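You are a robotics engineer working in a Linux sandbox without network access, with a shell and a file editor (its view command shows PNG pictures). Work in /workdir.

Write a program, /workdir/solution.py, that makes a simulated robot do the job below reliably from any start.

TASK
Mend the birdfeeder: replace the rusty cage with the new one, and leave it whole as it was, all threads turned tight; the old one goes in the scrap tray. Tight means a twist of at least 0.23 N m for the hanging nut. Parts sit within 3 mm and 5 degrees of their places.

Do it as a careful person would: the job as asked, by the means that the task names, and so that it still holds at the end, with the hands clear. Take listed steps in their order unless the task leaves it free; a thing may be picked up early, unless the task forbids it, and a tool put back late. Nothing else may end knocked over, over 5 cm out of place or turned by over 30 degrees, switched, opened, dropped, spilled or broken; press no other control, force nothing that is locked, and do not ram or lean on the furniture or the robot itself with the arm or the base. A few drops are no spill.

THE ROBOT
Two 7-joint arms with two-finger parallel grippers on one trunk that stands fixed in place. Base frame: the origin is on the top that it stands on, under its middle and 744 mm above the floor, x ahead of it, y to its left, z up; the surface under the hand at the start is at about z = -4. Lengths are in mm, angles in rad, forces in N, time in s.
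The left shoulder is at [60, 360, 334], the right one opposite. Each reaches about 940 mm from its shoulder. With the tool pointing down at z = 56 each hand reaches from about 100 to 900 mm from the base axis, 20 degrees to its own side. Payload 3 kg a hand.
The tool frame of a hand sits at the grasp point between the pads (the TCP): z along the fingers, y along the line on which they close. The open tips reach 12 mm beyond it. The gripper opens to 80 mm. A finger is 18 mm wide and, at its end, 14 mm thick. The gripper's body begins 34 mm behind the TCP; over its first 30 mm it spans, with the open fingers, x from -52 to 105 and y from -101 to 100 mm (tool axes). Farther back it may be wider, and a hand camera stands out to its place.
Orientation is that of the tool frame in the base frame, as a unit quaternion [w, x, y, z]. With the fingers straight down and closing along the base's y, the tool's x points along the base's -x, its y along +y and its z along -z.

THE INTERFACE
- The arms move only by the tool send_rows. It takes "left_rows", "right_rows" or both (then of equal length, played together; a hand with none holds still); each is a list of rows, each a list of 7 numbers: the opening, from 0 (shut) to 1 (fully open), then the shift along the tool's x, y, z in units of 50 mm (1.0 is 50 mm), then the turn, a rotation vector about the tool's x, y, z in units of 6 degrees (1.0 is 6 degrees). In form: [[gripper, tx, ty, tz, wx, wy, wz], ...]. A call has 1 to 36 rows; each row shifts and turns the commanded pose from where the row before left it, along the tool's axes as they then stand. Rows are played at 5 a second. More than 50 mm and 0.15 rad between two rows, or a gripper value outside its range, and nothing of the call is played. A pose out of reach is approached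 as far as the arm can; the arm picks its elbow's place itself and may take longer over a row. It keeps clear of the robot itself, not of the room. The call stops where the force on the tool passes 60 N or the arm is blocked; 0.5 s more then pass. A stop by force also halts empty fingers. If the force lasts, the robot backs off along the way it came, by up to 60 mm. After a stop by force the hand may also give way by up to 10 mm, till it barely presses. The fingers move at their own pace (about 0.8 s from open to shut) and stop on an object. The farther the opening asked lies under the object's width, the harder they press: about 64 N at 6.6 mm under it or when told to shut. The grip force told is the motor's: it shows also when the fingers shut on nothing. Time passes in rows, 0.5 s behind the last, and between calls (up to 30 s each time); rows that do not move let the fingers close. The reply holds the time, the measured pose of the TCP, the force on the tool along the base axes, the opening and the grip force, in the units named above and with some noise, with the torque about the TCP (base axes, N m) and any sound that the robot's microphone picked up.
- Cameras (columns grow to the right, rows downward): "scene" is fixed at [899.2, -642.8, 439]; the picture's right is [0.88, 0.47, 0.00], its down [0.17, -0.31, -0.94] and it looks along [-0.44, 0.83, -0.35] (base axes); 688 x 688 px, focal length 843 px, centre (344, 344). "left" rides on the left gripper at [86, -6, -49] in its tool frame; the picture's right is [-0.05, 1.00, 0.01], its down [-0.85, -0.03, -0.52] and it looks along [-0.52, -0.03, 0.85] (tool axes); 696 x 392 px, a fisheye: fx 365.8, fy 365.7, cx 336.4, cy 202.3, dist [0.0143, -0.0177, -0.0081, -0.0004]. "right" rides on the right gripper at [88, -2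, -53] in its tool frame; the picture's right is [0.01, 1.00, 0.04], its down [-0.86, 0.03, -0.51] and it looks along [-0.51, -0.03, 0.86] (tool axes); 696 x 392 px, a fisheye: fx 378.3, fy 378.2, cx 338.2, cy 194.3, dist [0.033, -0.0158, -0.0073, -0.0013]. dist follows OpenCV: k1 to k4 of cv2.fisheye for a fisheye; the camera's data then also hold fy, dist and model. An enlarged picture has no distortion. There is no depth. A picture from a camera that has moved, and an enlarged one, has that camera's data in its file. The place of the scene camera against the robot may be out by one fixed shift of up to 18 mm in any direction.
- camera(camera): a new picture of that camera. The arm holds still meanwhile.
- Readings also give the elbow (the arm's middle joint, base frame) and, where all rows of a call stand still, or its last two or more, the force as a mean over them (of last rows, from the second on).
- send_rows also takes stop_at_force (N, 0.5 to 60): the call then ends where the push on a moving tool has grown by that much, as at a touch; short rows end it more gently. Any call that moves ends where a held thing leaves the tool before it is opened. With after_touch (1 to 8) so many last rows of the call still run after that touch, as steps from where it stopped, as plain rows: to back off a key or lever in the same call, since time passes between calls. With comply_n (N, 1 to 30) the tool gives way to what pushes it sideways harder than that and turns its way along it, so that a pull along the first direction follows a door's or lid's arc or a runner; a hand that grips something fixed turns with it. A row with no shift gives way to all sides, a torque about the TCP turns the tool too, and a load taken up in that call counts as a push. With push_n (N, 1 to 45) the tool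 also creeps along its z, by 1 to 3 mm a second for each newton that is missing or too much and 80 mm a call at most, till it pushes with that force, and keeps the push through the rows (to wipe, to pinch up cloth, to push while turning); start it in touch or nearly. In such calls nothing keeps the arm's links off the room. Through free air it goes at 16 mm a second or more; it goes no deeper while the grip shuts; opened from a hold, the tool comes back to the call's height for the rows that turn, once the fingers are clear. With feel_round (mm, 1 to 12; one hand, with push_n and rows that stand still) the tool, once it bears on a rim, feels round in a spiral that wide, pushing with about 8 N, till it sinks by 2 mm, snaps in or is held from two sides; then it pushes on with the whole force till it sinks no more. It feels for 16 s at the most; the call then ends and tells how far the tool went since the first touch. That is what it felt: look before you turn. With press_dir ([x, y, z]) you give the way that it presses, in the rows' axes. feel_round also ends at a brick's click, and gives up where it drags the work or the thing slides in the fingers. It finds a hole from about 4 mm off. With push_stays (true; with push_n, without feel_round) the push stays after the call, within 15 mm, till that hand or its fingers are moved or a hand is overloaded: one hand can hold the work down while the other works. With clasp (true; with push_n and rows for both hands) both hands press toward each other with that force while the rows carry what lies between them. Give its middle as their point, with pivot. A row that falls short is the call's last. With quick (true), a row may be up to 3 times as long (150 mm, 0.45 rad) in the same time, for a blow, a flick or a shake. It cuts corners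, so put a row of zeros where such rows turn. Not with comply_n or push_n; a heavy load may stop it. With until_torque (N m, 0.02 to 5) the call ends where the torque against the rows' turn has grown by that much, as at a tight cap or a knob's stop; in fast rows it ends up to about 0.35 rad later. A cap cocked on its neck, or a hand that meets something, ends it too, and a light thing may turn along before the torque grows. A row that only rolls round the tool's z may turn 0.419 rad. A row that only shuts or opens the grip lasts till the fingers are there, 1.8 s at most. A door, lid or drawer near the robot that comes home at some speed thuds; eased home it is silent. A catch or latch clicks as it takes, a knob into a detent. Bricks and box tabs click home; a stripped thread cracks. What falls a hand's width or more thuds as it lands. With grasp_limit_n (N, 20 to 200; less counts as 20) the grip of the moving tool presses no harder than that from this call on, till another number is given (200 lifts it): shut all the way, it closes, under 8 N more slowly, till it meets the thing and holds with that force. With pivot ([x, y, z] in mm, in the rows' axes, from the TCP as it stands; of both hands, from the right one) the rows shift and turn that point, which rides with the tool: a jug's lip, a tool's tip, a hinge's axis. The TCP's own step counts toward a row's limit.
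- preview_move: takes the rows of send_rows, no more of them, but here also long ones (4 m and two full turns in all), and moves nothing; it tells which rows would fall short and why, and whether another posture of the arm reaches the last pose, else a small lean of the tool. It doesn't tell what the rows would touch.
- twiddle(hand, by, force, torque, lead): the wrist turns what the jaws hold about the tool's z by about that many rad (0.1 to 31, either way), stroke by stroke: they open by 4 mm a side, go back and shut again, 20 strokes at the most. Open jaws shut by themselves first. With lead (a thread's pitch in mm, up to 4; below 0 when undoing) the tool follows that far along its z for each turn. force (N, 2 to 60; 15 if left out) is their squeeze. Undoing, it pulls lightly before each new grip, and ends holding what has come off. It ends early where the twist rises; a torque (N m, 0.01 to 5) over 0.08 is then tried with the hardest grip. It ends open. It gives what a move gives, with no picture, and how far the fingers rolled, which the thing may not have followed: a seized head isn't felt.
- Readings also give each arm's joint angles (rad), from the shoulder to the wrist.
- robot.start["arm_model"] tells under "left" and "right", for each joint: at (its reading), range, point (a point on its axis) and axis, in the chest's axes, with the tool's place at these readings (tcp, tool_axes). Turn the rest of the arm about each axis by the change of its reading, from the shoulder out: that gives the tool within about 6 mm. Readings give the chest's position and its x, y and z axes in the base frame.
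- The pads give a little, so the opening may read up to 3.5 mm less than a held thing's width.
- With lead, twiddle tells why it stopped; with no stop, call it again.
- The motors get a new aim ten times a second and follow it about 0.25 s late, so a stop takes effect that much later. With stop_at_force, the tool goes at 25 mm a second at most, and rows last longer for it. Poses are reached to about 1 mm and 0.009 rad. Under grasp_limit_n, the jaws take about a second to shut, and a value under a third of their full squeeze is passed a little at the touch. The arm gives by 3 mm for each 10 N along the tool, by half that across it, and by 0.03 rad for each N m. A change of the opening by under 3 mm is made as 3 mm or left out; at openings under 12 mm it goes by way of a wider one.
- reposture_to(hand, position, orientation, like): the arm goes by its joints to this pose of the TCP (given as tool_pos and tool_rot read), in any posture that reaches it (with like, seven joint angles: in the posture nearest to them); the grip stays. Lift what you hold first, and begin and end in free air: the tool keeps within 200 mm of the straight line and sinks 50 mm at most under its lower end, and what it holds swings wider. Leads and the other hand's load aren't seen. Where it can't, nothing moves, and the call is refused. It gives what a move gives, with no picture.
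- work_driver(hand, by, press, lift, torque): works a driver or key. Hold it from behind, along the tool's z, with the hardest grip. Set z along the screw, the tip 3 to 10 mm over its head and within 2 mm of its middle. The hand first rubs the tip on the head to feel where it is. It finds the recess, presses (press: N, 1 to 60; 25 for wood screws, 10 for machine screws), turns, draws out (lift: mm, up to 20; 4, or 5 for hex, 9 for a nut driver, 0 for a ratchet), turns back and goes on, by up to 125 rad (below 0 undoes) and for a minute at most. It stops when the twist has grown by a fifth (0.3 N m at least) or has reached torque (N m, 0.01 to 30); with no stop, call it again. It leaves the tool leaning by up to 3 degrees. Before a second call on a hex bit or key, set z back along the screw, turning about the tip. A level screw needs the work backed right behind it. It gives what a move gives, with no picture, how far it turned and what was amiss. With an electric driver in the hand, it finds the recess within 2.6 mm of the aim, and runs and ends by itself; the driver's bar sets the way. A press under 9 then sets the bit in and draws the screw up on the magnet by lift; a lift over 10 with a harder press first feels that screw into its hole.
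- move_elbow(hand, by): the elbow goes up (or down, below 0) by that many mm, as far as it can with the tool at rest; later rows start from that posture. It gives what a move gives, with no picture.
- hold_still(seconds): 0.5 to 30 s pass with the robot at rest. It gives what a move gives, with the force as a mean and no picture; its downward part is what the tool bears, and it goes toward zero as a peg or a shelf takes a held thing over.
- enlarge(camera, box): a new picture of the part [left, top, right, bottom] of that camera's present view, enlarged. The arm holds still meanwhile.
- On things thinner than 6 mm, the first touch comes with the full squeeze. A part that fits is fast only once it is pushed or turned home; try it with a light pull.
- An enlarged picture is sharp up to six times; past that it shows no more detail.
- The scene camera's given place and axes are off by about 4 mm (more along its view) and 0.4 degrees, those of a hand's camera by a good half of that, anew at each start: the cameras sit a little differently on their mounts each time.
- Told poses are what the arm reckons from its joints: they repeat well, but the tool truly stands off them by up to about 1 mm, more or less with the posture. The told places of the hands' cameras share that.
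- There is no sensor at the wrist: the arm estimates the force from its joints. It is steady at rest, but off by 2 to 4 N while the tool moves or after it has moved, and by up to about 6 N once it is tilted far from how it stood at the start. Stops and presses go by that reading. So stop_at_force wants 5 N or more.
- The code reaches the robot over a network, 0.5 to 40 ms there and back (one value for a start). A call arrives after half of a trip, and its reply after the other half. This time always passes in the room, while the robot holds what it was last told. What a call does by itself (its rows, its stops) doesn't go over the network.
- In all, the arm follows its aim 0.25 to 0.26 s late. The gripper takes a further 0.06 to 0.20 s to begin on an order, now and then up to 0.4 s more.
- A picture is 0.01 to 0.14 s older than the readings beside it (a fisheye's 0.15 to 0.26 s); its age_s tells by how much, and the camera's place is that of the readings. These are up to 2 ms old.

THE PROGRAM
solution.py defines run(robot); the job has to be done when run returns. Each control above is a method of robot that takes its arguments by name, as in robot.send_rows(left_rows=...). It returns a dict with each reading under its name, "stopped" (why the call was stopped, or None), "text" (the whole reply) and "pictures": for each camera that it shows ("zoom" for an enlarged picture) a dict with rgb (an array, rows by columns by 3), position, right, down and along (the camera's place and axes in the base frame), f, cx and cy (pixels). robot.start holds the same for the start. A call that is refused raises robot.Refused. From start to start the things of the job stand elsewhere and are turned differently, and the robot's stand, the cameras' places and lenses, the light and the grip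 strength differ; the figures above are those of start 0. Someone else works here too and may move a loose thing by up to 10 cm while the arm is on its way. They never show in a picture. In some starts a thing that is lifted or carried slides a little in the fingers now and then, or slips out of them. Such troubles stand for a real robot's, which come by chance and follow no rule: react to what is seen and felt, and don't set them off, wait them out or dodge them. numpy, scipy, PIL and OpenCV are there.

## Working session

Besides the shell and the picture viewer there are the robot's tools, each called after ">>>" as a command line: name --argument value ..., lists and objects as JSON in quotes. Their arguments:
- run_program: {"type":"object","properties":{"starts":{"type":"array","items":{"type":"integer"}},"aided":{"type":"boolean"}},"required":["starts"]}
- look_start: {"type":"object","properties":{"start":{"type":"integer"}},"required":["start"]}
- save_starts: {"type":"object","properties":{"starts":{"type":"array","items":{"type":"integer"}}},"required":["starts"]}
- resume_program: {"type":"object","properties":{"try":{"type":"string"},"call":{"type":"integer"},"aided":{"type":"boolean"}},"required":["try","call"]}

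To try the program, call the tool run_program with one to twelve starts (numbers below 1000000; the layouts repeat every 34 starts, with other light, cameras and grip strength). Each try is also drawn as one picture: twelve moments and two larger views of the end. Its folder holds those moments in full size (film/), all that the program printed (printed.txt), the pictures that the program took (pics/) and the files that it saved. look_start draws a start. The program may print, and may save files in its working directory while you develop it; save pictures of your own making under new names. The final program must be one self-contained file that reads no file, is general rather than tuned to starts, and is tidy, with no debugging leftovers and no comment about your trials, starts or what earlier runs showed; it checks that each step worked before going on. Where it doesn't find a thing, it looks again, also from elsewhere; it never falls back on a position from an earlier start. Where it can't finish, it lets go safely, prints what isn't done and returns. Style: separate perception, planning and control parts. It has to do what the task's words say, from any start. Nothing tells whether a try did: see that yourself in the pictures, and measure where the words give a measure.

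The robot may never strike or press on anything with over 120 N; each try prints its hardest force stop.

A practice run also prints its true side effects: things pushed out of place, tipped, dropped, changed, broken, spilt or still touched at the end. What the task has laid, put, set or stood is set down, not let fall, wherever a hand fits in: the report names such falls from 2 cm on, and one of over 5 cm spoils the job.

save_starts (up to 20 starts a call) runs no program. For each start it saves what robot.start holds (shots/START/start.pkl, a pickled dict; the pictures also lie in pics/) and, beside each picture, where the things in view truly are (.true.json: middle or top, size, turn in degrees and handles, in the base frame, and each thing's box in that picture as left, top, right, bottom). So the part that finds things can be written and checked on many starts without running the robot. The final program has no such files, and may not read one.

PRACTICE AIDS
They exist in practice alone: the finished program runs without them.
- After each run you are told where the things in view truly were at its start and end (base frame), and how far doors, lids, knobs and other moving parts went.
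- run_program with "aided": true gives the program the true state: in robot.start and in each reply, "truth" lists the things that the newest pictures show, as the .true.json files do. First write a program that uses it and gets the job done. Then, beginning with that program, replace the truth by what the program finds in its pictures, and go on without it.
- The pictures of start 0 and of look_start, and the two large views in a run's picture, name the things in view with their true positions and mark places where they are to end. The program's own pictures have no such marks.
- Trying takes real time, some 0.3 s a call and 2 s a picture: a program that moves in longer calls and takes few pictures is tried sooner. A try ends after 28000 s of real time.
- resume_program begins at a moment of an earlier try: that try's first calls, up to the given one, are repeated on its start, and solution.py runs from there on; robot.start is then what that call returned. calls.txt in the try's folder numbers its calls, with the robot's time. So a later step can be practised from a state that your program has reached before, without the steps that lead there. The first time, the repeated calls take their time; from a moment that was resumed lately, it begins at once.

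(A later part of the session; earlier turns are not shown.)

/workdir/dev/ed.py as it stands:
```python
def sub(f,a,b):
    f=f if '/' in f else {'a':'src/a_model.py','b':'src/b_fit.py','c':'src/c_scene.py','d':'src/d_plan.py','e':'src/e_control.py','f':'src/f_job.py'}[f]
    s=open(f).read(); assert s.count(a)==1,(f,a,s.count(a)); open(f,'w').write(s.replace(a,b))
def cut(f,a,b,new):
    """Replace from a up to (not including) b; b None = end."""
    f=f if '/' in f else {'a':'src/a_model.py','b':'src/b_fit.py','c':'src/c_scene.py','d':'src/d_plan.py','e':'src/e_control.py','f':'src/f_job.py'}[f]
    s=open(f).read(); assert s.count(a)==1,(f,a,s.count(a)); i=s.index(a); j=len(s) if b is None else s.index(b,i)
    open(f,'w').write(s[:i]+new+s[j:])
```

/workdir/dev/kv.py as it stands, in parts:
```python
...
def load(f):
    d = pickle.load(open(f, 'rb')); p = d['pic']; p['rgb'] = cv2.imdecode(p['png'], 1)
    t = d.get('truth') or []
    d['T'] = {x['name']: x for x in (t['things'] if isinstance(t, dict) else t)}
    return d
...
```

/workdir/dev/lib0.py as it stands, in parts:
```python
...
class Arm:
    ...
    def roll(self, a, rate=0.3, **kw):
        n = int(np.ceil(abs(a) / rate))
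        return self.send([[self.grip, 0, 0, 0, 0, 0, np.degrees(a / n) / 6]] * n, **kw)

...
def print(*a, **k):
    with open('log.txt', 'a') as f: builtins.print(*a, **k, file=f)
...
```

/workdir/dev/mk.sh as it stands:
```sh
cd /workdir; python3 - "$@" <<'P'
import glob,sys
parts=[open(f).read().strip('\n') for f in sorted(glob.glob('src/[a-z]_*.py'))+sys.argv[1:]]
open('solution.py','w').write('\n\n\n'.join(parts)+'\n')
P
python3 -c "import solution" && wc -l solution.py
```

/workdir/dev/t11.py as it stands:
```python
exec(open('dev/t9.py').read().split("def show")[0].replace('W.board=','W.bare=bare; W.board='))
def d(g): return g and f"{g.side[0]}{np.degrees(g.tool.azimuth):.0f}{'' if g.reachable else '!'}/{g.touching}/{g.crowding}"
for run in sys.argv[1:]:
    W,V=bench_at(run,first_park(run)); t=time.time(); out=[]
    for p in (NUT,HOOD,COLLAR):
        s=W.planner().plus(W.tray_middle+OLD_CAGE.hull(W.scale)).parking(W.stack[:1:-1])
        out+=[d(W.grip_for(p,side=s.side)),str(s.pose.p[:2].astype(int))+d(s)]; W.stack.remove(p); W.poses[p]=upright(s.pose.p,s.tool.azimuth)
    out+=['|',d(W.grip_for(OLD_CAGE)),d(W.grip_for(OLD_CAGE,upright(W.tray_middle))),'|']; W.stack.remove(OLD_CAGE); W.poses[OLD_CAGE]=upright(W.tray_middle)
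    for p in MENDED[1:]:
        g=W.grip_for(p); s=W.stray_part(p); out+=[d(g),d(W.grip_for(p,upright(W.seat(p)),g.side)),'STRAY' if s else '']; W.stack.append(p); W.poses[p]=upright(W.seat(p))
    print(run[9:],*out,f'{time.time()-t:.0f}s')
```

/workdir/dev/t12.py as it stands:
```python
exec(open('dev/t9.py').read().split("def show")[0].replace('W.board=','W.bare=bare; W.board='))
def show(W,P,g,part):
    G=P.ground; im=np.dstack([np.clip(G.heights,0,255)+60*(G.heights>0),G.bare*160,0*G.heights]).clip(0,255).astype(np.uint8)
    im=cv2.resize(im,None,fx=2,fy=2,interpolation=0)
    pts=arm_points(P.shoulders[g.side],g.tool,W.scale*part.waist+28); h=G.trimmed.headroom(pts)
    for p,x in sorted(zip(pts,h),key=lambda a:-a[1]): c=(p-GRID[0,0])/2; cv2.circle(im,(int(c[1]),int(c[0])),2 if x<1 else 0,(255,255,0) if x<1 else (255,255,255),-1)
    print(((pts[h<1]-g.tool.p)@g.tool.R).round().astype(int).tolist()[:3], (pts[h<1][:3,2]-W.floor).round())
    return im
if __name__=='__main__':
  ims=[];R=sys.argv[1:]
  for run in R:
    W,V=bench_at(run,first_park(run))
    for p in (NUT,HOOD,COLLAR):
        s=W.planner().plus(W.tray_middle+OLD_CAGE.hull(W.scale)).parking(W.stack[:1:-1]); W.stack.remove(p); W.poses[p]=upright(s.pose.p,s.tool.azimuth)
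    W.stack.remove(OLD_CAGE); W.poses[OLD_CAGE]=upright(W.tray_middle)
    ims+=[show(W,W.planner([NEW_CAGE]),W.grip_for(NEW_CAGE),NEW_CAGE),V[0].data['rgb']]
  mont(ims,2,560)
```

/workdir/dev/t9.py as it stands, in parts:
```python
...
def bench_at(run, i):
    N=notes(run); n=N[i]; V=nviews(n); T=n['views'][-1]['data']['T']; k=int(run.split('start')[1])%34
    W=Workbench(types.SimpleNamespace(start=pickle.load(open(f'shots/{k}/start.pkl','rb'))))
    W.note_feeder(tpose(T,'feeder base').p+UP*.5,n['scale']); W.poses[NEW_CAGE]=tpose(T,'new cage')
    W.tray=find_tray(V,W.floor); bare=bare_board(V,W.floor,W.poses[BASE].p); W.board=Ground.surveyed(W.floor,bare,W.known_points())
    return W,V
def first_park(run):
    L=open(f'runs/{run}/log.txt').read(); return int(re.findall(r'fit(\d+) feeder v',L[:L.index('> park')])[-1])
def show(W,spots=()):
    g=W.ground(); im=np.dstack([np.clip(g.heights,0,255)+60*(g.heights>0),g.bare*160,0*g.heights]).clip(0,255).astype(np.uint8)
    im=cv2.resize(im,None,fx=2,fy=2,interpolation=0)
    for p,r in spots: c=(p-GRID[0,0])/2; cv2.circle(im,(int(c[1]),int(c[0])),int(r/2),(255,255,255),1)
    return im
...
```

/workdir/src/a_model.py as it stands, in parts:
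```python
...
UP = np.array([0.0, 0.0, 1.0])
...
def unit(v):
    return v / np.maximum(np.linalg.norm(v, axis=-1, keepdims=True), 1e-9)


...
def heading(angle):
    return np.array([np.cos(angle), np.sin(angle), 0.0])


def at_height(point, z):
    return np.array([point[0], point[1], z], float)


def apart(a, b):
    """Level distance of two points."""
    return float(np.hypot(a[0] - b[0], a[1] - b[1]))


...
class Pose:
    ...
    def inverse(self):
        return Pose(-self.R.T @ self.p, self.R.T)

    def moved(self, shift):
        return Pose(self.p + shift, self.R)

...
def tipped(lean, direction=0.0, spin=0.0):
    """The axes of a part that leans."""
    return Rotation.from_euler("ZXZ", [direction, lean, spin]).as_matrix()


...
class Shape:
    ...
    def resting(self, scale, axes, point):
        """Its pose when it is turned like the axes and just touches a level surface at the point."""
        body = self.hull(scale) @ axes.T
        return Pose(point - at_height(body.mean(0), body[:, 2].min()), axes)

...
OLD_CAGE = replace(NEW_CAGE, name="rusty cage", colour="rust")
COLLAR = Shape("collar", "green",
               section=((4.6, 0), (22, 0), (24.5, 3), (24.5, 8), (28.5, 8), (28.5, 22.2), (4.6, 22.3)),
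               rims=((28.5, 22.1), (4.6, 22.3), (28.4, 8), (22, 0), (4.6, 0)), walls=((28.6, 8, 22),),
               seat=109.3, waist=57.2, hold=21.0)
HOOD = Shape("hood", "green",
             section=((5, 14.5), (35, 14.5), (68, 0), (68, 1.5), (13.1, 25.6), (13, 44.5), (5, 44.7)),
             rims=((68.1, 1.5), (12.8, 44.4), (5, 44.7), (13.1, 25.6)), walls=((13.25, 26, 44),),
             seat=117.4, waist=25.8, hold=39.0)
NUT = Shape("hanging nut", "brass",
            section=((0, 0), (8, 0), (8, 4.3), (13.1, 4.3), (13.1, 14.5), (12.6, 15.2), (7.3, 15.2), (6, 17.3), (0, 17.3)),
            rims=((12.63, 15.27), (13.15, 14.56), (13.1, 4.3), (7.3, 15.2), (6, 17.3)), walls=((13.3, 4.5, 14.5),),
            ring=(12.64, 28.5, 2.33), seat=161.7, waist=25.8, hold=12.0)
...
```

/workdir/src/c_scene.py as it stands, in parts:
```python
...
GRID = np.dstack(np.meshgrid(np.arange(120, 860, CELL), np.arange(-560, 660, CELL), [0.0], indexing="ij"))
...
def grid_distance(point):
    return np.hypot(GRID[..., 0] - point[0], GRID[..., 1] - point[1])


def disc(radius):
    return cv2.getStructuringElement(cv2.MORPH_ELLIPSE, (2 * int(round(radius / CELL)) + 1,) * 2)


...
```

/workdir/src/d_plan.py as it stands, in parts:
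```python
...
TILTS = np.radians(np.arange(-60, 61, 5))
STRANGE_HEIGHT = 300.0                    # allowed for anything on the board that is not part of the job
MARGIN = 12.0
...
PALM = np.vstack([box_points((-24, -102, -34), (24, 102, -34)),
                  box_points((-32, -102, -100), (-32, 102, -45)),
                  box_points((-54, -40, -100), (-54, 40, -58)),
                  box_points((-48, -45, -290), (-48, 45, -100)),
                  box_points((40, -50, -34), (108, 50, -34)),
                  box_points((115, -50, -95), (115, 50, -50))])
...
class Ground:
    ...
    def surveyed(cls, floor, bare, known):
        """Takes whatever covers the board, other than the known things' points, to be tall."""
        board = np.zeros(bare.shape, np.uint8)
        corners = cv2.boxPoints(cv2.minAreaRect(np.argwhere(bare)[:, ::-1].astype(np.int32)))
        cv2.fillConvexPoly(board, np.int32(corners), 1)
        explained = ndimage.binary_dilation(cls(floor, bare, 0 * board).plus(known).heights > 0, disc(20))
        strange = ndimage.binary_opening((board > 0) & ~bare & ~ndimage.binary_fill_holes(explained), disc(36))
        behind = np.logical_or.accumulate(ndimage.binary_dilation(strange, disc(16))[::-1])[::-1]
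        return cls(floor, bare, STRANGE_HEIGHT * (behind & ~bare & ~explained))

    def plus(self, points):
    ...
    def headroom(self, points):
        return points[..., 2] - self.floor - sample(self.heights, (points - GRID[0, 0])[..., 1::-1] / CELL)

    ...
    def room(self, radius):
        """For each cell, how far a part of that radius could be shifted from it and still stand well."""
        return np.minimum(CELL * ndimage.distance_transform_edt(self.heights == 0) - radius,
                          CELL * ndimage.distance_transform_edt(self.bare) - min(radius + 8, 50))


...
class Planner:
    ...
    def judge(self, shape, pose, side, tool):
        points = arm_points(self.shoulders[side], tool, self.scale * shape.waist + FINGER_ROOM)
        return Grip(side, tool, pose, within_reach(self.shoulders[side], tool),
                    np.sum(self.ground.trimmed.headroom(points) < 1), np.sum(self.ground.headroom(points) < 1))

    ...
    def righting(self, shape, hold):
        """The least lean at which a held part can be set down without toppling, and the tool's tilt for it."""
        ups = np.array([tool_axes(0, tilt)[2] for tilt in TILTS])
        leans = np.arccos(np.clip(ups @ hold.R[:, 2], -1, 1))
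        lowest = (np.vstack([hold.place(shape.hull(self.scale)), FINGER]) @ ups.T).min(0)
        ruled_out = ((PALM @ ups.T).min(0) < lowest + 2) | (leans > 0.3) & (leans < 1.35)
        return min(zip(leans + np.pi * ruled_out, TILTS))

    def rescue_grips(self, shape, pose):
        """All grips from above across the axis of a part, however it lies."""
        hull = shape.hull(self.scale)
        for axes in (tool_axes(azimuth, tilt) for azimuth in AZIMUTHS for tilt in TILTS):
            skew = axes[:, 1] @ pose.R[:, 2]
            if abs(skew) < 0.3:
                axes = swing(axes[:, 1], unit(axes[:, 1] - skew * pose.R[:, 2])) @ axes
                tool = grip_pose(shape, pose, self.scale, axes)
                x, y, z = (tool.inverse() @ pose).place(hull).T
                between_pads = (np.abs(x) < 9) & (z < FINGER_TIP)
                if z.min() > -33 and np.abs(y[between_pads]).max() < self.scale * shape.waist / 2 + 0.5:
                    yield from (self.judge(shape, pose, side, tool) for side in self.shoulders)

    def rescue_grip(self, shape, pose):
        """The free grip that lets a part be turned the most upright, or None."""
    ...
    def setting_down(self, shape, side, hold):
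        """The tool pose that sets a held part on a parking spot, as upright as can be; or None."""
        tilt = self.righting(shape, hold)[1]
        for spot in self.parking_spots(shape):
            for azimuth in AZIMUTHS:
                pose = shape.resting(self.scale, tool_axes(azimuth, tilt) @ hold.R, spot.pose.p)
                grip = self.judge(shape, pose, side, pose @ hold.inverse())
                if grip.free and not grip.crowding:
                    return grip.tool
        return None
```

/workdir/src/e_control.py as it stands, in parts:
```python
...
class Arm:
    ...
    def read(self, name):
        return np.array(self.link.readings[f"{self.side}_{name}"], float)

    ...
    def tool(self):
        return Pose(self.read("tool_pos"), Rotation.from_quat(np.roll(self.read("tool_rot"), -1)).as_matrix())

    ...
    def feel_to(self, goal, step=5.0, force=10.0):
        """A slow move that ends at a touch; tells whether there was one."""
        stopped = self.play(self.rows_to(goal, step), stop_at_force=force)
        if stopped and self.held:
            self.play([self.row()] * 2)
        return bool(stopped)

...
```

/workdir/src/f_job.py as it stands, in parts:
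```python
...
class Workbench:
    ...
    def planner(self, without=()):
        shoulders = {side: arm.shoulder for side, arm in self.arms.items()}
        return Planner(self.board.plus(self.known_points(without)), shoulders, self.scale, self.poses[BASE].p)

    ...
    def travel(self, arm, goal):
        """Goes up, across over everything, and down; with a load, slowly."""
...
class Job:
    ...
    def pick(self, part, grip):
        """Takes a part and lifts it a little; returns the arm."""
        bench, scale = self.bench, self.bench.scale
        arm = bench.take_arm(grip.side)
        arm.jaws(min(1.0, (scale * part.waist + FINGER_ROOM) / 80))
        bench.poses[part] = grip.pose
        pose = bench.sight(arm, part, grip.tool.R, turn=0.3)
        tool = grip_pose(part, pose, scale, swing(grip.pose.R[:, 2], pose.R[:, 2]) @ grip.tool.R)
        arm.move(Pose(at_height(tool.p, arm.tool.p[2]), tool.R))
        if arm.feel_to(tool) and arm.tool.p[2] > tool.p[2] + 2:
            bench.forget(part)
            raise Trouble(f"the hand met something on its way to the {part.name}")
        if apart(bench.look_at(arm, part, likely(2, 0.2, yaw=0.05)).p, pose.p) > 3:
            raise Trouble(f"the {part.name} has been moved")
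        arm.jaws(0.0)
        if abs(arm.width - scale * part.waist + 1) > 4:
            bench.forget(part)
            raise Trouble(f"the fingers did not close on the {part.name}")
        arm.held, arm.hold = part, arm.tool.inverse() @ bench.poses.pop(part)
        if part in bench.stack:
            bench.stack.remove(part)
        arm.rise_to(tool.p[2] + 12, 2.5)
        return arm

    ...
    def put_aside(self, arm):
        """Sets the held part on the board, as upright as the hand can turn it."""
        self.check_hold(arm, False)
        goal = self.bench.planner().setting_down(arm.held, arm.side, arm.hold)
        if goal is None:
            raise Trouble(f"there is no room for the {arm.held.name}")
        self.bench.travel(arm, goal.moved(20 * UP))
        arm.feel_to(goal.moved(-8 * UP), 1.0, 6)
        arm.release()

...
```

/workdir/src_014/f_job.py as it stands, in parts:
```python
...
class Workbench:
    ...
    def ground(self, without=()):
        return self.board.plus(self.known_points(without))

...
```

View /workdir/dev/a.png

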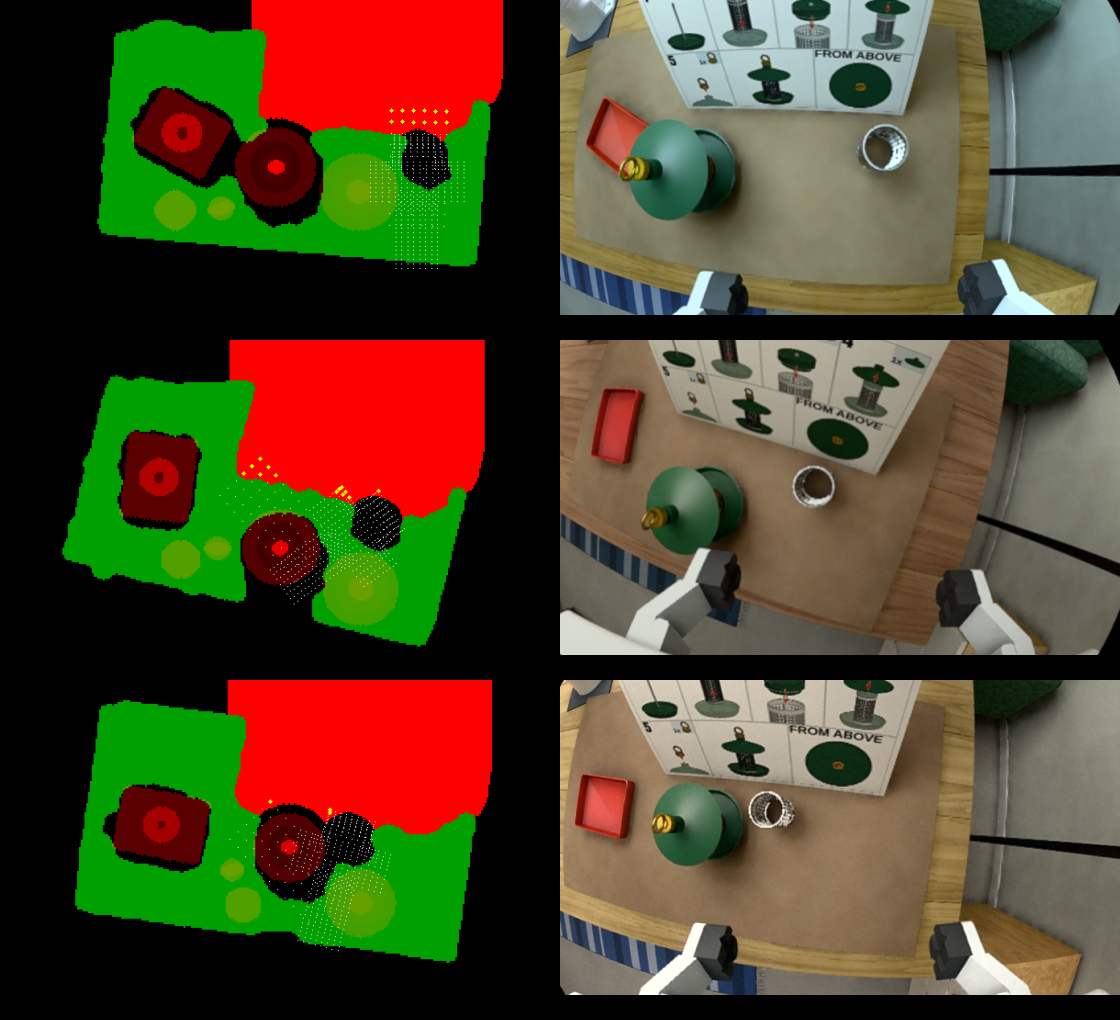

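```bash
cd /workdir && python3 - <<'EOF'
import json,glob
for k in range(0,20):
    f=glob.glob(f'shots/{k}/**/*scene*.true.json',recursive=True)[0]; t=json.load(open(f)); t=t['things'] if isinstance(t,dict) else t
    T={x['name']:x for x in t}; L=[x for n,x in T.items() if 'leaflet' in n][0]; B=[x for n,x in T.items() if 'board' in n][0]
    print(k,L['centre'],L['size'],L['yaw'],B['yaw'],L['foot_top_z'],[n for n in T if n not in ('feeder base','rusty cage','green collar','green hood','hanging nut','new cage','scrap tray') and 'leaflet' not in n and 'board' not in n])
EOF
```

```text
0 [294.0, 213.0, 128.0] [391.0, 179.0, 247.0] 85.0 85.0 [4.0, 251.0] ['feeder scrap']
1 [263.0, 176.0, 135.0] [403.0, 185.0, 255.0] 93.0 93.0 [8.0, 262.0] ['feeder scrap']
2 [247.0, 248.0, 123.0] [388.0, 178.0, 245.0] 75.0 75.0 [0.0, 245.0] ['feeder scrap']Traceback (most recent call last):
  File "<stdin>", line 4, in <module>
IndexError: list index out of range
```

```bash
cd /workdir && python3 - <<'EOF'
import json,glob
for k in range(3,20):
    T={}
    for f in glob.glob(f'shots/{k}/**/*.true.json',recursive=True):
        t=json.load(open(f)); t=t['things'] if isinstance(t,dict) else t
        T.update({x['name']:x for x in t})
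    L=[x for n,x in T.items() if 'leaflet' in n or 'card' in n or 'sheet' in n]; B=[x for n,x in T.items() if 'board' in n]
    print(k,[(l['size'],l['yaw']) for l in L],[b['yaw'] for b in B],[n for n in T if n not in ('feeder base','rusty cage','green collar','green hood','hanging nut','new cage','scrap tray','feeder scrap') and 'leaflet' not in n and 'board' not in n])
EOF
```

```text
3 [([392.0, 180.0, 248.0], 73.0)] [] []
4 [([403.0, 185.0, 255.0], 76.0)] [76.0] []
5 [] [90.0] []
6 [([413.0, 189.0, 261.0], 93.0)] [93.0] []
7 [([397.0, 182.0, 251.0], 87.0)] [] []
8 [([394.0, 181.0, 249.0], 86.0)] [86.0] []
9 [([417.0, 191.0, 263.0], 82.0)] [82.0] []
10 [([402.0, 185.0, 254.0], 78.0)] [78.0] []
11 [([391.0, 180.0, 247.0], 83.0)] [83.0] []
12 [([420.0, 192.0, 265.0], 80.0)] [] []
13 [([390.0, 179.0, 246.0], 91.0)] [] []
14 [([408.0, 187.0, 258.0], 75.0)] [] []
15 [([388.0, 178.0, 245.0], 80.0)] [] []
16 [([388.0, 178.0, 245.0], 73.0)] [73.0] []
17 [([411.0, 188.0, 259.0], 93.0)] [93.0] []
18 [([407.0, 187.0, 257.0], 80.0)] [80.0] []
19 [] [95.0] []
```

```bash
cd /workdir && python3 - <<'EOF'
from PIL import Image
import glob
ims=[Image.open(glob.glob(f'shots/{k}/**/*scene*.png',recursive=True)[0]).convert('RGB').crop((0,100,460,560)).resize((330,330)) for k in (1,7,12)]
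o=Image.new('RGB',(990,330))
for i,m in enumerate(ims): o.paste(m,(330*i,0))
o.save('dev/a.png')
EOF
```

```text
(no output)
```

View /workdir/dev/a.png

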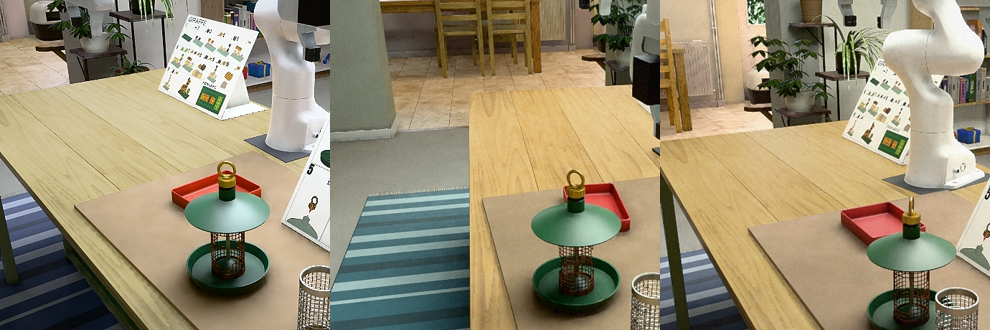

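```bash
cd /workdir && python3 - <<'EOF'
exec(open('dev/ed.py').read())
sub('d','''"""Takes whatever covers the board, other than the known things' points, to be tall."""''','''"""Takes what covers the board, other than the known things' points, for the leaflet's stand."""''')
sub('d','''        return cls(floor, bare, STRANGE_HEIGHT * (behind & ~bare & ~explained))
''','''        ahead = GRID[..., 1::-1] @ max(unit(corners - np.roll(corners, 1, axis=0)), key=lambda edge: edge[1])
        heights = np.clip(STAND_SLOPE * (ahead[strange].max(initial=0) + 16 - ahead), 0, STAND_HEIGHT)
        return cls(floor, bare, heights * (behind & ~bare & ~explained))
''')
sub('d','STRANGE_HEIGHT = 300.0                    # allowed for anything on the board that is not part of the job','STAND_HEIGHT, STAND_SLOPE = 300.0, 1.7    # allowed for the leaflet, which leans back toward the robot')
EOF
python3 dev/t11.py 013_start{0,3,4,5,6,8} 014_start{1,2,9,10,11,12,13,14,15,16,17} | sed 's#/0/0##g'; python3 dev/t12.py 013_start0 014_start9
```

```text
0 r180 [572 -80]r285 l220 [536 220]l220 r125 [ 576 -180]r125 | r125 r125 | l200 l220  r125 r125  l220 l220  r285 r180  0s
3 r180 [480   0]r270 l220 [648 264]l220 r125 [564  -4]r125 | r125 r125 | l200 l220  r125 r125  l220 l220  r270 r180  0s
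4 r180 [572 -88]r270 l220 [660 224]l220 r125 [ 596 -168]r125 | r125 r125 | l200 l220  r125 r125  l220 l220  r270 r180  0s
5 r180 [ 628 -140]r285 l220 [612 148]l200 l220 [488 112]l180 | r125 r125 | l220 l220  l180 l220  l220 l220  r285 r180  0s
6 r180 [600 -36]r285 l220 [588 272]l220 r125 [ 592 -124]r145 | r125 r125 | l220 l220  r145 r125  l220 l220  r285 r180  0s
8 r180 [540 -84]r285 l220 [576 236]l220 r125 [ 584 -160]r145 | r125 r125 | l220 l220  r145 r125  l220 l220  r285 r180  0s
1 r180 [556 -76]r270 r125 [ 596 -180]r125 r125 [612 -52]r165 | r125 r125 | l220 l220  r165 r125  r125 r125  r270 r180  1s
2 r180 [532 -24]r300 l220 [588 224]l180 r125 [ 500 -100]r125 | r125 r125 | l220 l220  r125 r125  l220 l220  r300 r180  0s
9 r180 [532 -56]r285 l220 [604 224]l220 r125 [608 -32]r125 | r125 r125 | l200 l220  r125 r125  l220 l220  r285 r180  0s
10 r180 [ 540 -116]r270 l220 [640 160]l200 r125 [ 552 -204]r125 | r125 r125 | l220 l220  r125 r125  l220 l220  r270 r180  0s
11 r180 [ 588 -168]r285 l220 [612 144]l220 r125 [ 612 -240]r125 | r125 r125 | l200 l220  r125 r125  l220 l220  r285 r180  0s
12 r180 [576  24]r285 r125 [448  20]r125 r125 [556 -56]r125 | r125 r125 | l220 l220  r125 r125  r125 r125  r285 r180  0s
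13 r180 [ 528 -100]r270 l220 [568 220]l220 r125 [ 604 -136]r125 | r125 r125 | l220 l220  r125 r125  l220 l220  r270 r180  0s
14 r180 [532 -12]r285 l220 [628 232]l220 r125 [604  20]r125 | r125 r125 | l200 l220  l220 l220  l220 l220  r285 r180  0s
15 r180 [ 600 -128]r285 l220 [616 164]l160 r125 [ 612 -208]r125 | r125 r125 | l220 l220  r125 r125  l220 l220  r285 r180  0s
16 r180 [556 -68]r270 l220 [620 152]l160 r125 [ 536 -152]r125 | r125 r125 | l220 l220  r125 r125  l220 l220  r270 r180  0s
17 r180 [560 -32]r285 l220 [576 356]l200 r125 [ 608 -100]r125 | r125 r125 | l220 l220  r125 r125  l200 l220  r285 r180  0s
[] []
[] []
```

View /workdir/dev/a.png

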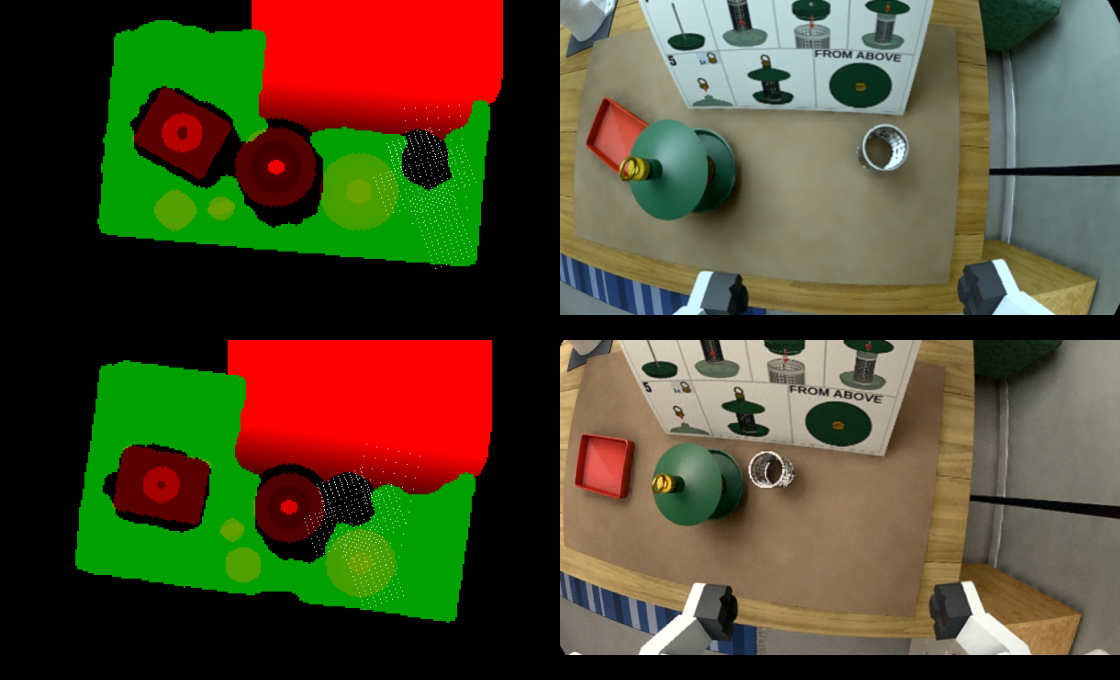

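```bash
cd /workdir && cat > dev/t13.py <<'EOF'
exec(open('dev/t9.py').read().split("def show")[0].replace('W.board=','W.bare=bare; W.board='))
for run in sys.argv[1:]:
    W,V=bench_at(run,first_park(run)); T=V[-1].data['T']; L=[x for n,x in T.items() if 'leaflet' in n]
    if not L: continue
    L=L[0]; a=np.radians(L['yaw']); side=heading(a); fw=heading(a-np.pi/2); w,d,h=L['size']
    u,v=np.meshgrid(np.linspace(-w/2,w/2,40),np.linspace(0,1,20))
    P=at_height(L['centre'],W.floor)+u[...,None]*side+(d/2-d*v)[...,None]*fw+(h*v)[...,None]*UP
    H=W.planner().ground.headroom(P); i=np.unravel_index(H.argmax(),H.shape)
    print(run[9:],round(H.max()),round(u[i]),round(v[i]*h),(H>10).sum(),end=' | ')
EOF
python3 dev/t13.py 013_start{0,3,4,5,6,8} 014_start{1,2,9,10,11,12,13,14,15,16,17}
cat > dev/t14.py <<'EOF'
exec(open('dev/t9.py').read().split("def show")[0].replace('W.board=','W.bare=bare; W.board='))
rng=np.random.default_rng(1)
for run in sys.argv[1:]:
    W,V=bench_at(run,first_park(run))
    for part,leans in ((NUT,(0,38,110)),(HOOD,(15,)),(COLLAR,(90,180)),(OLD_CAGE,(90,))):
        W.stack.remove(part)
        for lean in leans:
            out=[];t=time.time()
            for k in range(7):
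                del W.poses[part]; P=W.planner(); room=P.ground.room(part.radius)
                cells=GRID[(room>0)&(grid_distance(W.rod_tip)<230)]; p=cells[rng.integers(len(cells))]+W.floor*UP
                W.poses[part]=pose=part.resting(W.scale,tipped(np.radians(lean),rng.uniform(0,7)),p)
                g=P.rescue_grip(part,pose)
                if g:
                    hold=g.tool.inverse()@g.pose; s=P.setting_down(part,g.side,hold)
                    out.append(f"{g.side[0]}{np.degrees(np.arcsin(g.tool.R[2,0])):.0f}>"+(f"{np.degrees(np.arcsin(s.R[2,0])):.0f}:{np.degrees((s@hold).lean):.0f}" if s else 'NOSPOT'))
                else: out.append(f'NONE@{apart(p,W.rod_tip):.0f}')
            print(part.name,lean,*out,f'{(time.time()-t)/7:.1f}s')
        del W.poses[part]
EOF
echo; python3 dev/t14.py 013_start0 014_start12
```

```text
0 -53 -196 247 0 | 3 13 -65 13 8 | 4 13 98 13 4 | 5 -50 -198 250 0 | 6 -39 -206 261 0 | 8 0 35 0 0 | 1 -45 -202 255 0 | 2 245 -194 245 4 | 9 0 -123 0 0 | 10 -35 -201 0 0 | 11 0 65 0 0 | 12 -35 -210 265 0 | 13 -53 -195 0 0 | 14 -42 -204 258 0 | 15 -53 194 0 0 | 16 -55 -194 245 0 | 17 -41 -206 259 0 | 
hanging nut 0 l20>20:0 l10>10:0 r25>25:0 l15>15:0 NONE@162 r0>0:0 r0>0:0 0.5s
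hanging nut 38 r35>-5:78 r10>NOSPOT NONE@173 NONE@154 NONE@152 NONE@185 NONE@226 0.5s
hanging nut 110 NONE@188 NONE@137 l0>30:80 r15>NOSPOT l30>-0:80 NONE@205 r30>-0:80 0.9s
hood 15 l5>15:0 l19>25:0 l-5>0:1 l5>10:1 r0>-15:0 l5>20:0 l24>30:0 0.4s
collar 90 NONE@190 r55>-30:5 r-20>60:10 l35>45:80 r-30>60:0 NONE@177 r-35>55:0 0.1s
collar 180 r60>-30:90 l60>-30:90 l60>-30:90 r60>-30:90 r60>-30:90 r60>-30:90 l60>-30:90 0.5s
rusty cage 90 NONE@173 r40>-50:0 l55>-35:0 NONE@182 l30>-60:0 l-30>60:0 NONE@182 0.2s
hanging nut 0 l0>0:0 r0>0:0 r25>25:0 l0>0:0 NONE@198 NONE@119 NONE@167 0.4s
hanging nut 38 NONE@156 l20>NOSPOT r-20>20:78 NONE@123 NONE@158 NONE@128 NONE@102 0.5s
hanging nut 110 NONE@221 r-10>NOSPOT NONE@206 r25>NOSPOT l-15>-25:100 r-5>NOSPOT l-25>5:80 1.5s
hood 15 r-15>0:0 r10>0:0 l15>-0:0 l15>0:0 l20>10:1 r-15>0:0 r15>0:0 0.6s
collar 90 l10>-0:80 r25>35:80 NONE@143 r15>25:80 r60>-25:5 NONE@189 r10>-0:80 0.1s
collar 180 NONE@123 r45>-30:105 r55>-30:95 r55>-30:95 r-10>60:110 r55>-30:95 r55>-30:95 0.4s
rusty cage 90 r50>-40:0 r60>-30:0 NONE@222 l30>-60:0 r60>-30:0 l-20>60:10 NONE@219 0.1s
```

```bash
cd /workdir && python3 - <<'EOF'
exec(open('dev/ed.py').read())
sub('d','return cls(floor, bare, heights * (behind & ~bare & ~explained))','return cls(floor, bare, heights * ndimage.binary_dilation(behind & ~bare & ~explained, disc(MARGIN)))')
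sub('d','''        ruled_out = ((PALM @ ups.T).min(0) < lowest + 2) | (leans > 0.3) & (leans < 1.35)
        return min(zip(leans + np.pi * ruled_out, TILTS))''','''        topples = (shape.height > 60) & (leans > 0.3) & (leans < 1.35)
        return min(zip(leans + np.pi * (topples | ((PALM @ ups.T).min(0) < lowest + 2)), TILTS))''')
sub('d','grip = self.judge(shape, pose, side, pose @ hold.inverse())','grip = self.judge(shape, pose, side, pose.moved(6 * UP) @ hold.inverse())')
sub('d','"""The tool pose that sets a held part on a parking spot,','"""The tool pose that holds a part just over a parking spot,')
sub('f','''        self.bench.travel(arm, goal.moved(20 * UP))
        arm.feel_to(goal.moved(-8 * UP), 1.0, 6)''','''        self.bench.travel(arm, goal.moved(12 * UP))
        arm.feel_to(goal.moved(-14 * UP), 1.0, 6)''')
EOF
python3 dev/t13.py 014_start2 013_start3; python3 dev/t11.py 013_start{0,3,4,5,6,8} 014_start{1,2,9,10,11,12,13,14,15,16,17} | sed 's#/0/0##g' | grep -E '/|STRAY|!'; python3 dev/t14.py 013_start0 | head -3
python3 dev/drops.py 0:n1x.3,c1x.5,w1x.5 1:n1x.7,o1x.5,c2x.6 2:c1u.5,o1u.4,n2x.8,h2x.4 3:c1x.25,o1x.9,n2u.9 4:n1x.15,w1x.85,c2d.5 5:c1x.9,w1d.5,n2d.5 6:n1d.3,o1x.3,h2u.9 8:c1d.4,w1u.8,h2d.5,n2x.5 9:n1x.5,c2x.85,h2x.8 && sh dev/mk.sh dev/harness.py dev/inject.py
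```

```text
2 245 -194 245 4 | 3 0 -5 0 0 | hanging nut 0 r55>55:0 r40>40:0 r40>40:0 l10>10:0 NONE@145 l0>0:0 r25>25:0 0.5s
hanging nut 38 NONE@211 NONE@174 NONE@146 NONE@156 NONE@127 NONE@203 NONE@208 0.0s
hanging nut 110 r10>-20:80 NONE@225 r50>-25:35 r15>55:70 l-25>55:30 NONE@185 r60>-25:25 0.3s
1719 solution.py
```

```bash
cd /workdir && python3 - <<'EOF'
exec(open('dev/ed.py').read())
sub('d','self.scale * shape.waist / 2 + 0.5:','self.scale * (shape.waist / 2 + 2.5):')
sub('f','if abs(arm.width - scale * part.waist + 1) > 4:','if abs(arm.width - scale * part.waist) > 5:')
EOF
python3 dev/t14.py 013_start0 | head -3; sh dev/mk.sh dev/harness.py dev/inject.py
```

```text
hanging nut 0 r55>55:0 r40>40:0 r40>40:0 l10>10:0 NONE@145 l0>0:0 r25>25:0 0.6s
hanging nut 38 r-14>-25:26 r5>40:2 l35>0:2 NONE@156 r-14>-25:27 l35>-0:2 NONE@208 0.3s
hanging nut 110 r10>-20:80 NONE@225 r50>-25:35 r15>55:70 l-25>55:30 NONE@185 r60>-25:25 0.3s
1719 solution.py
```

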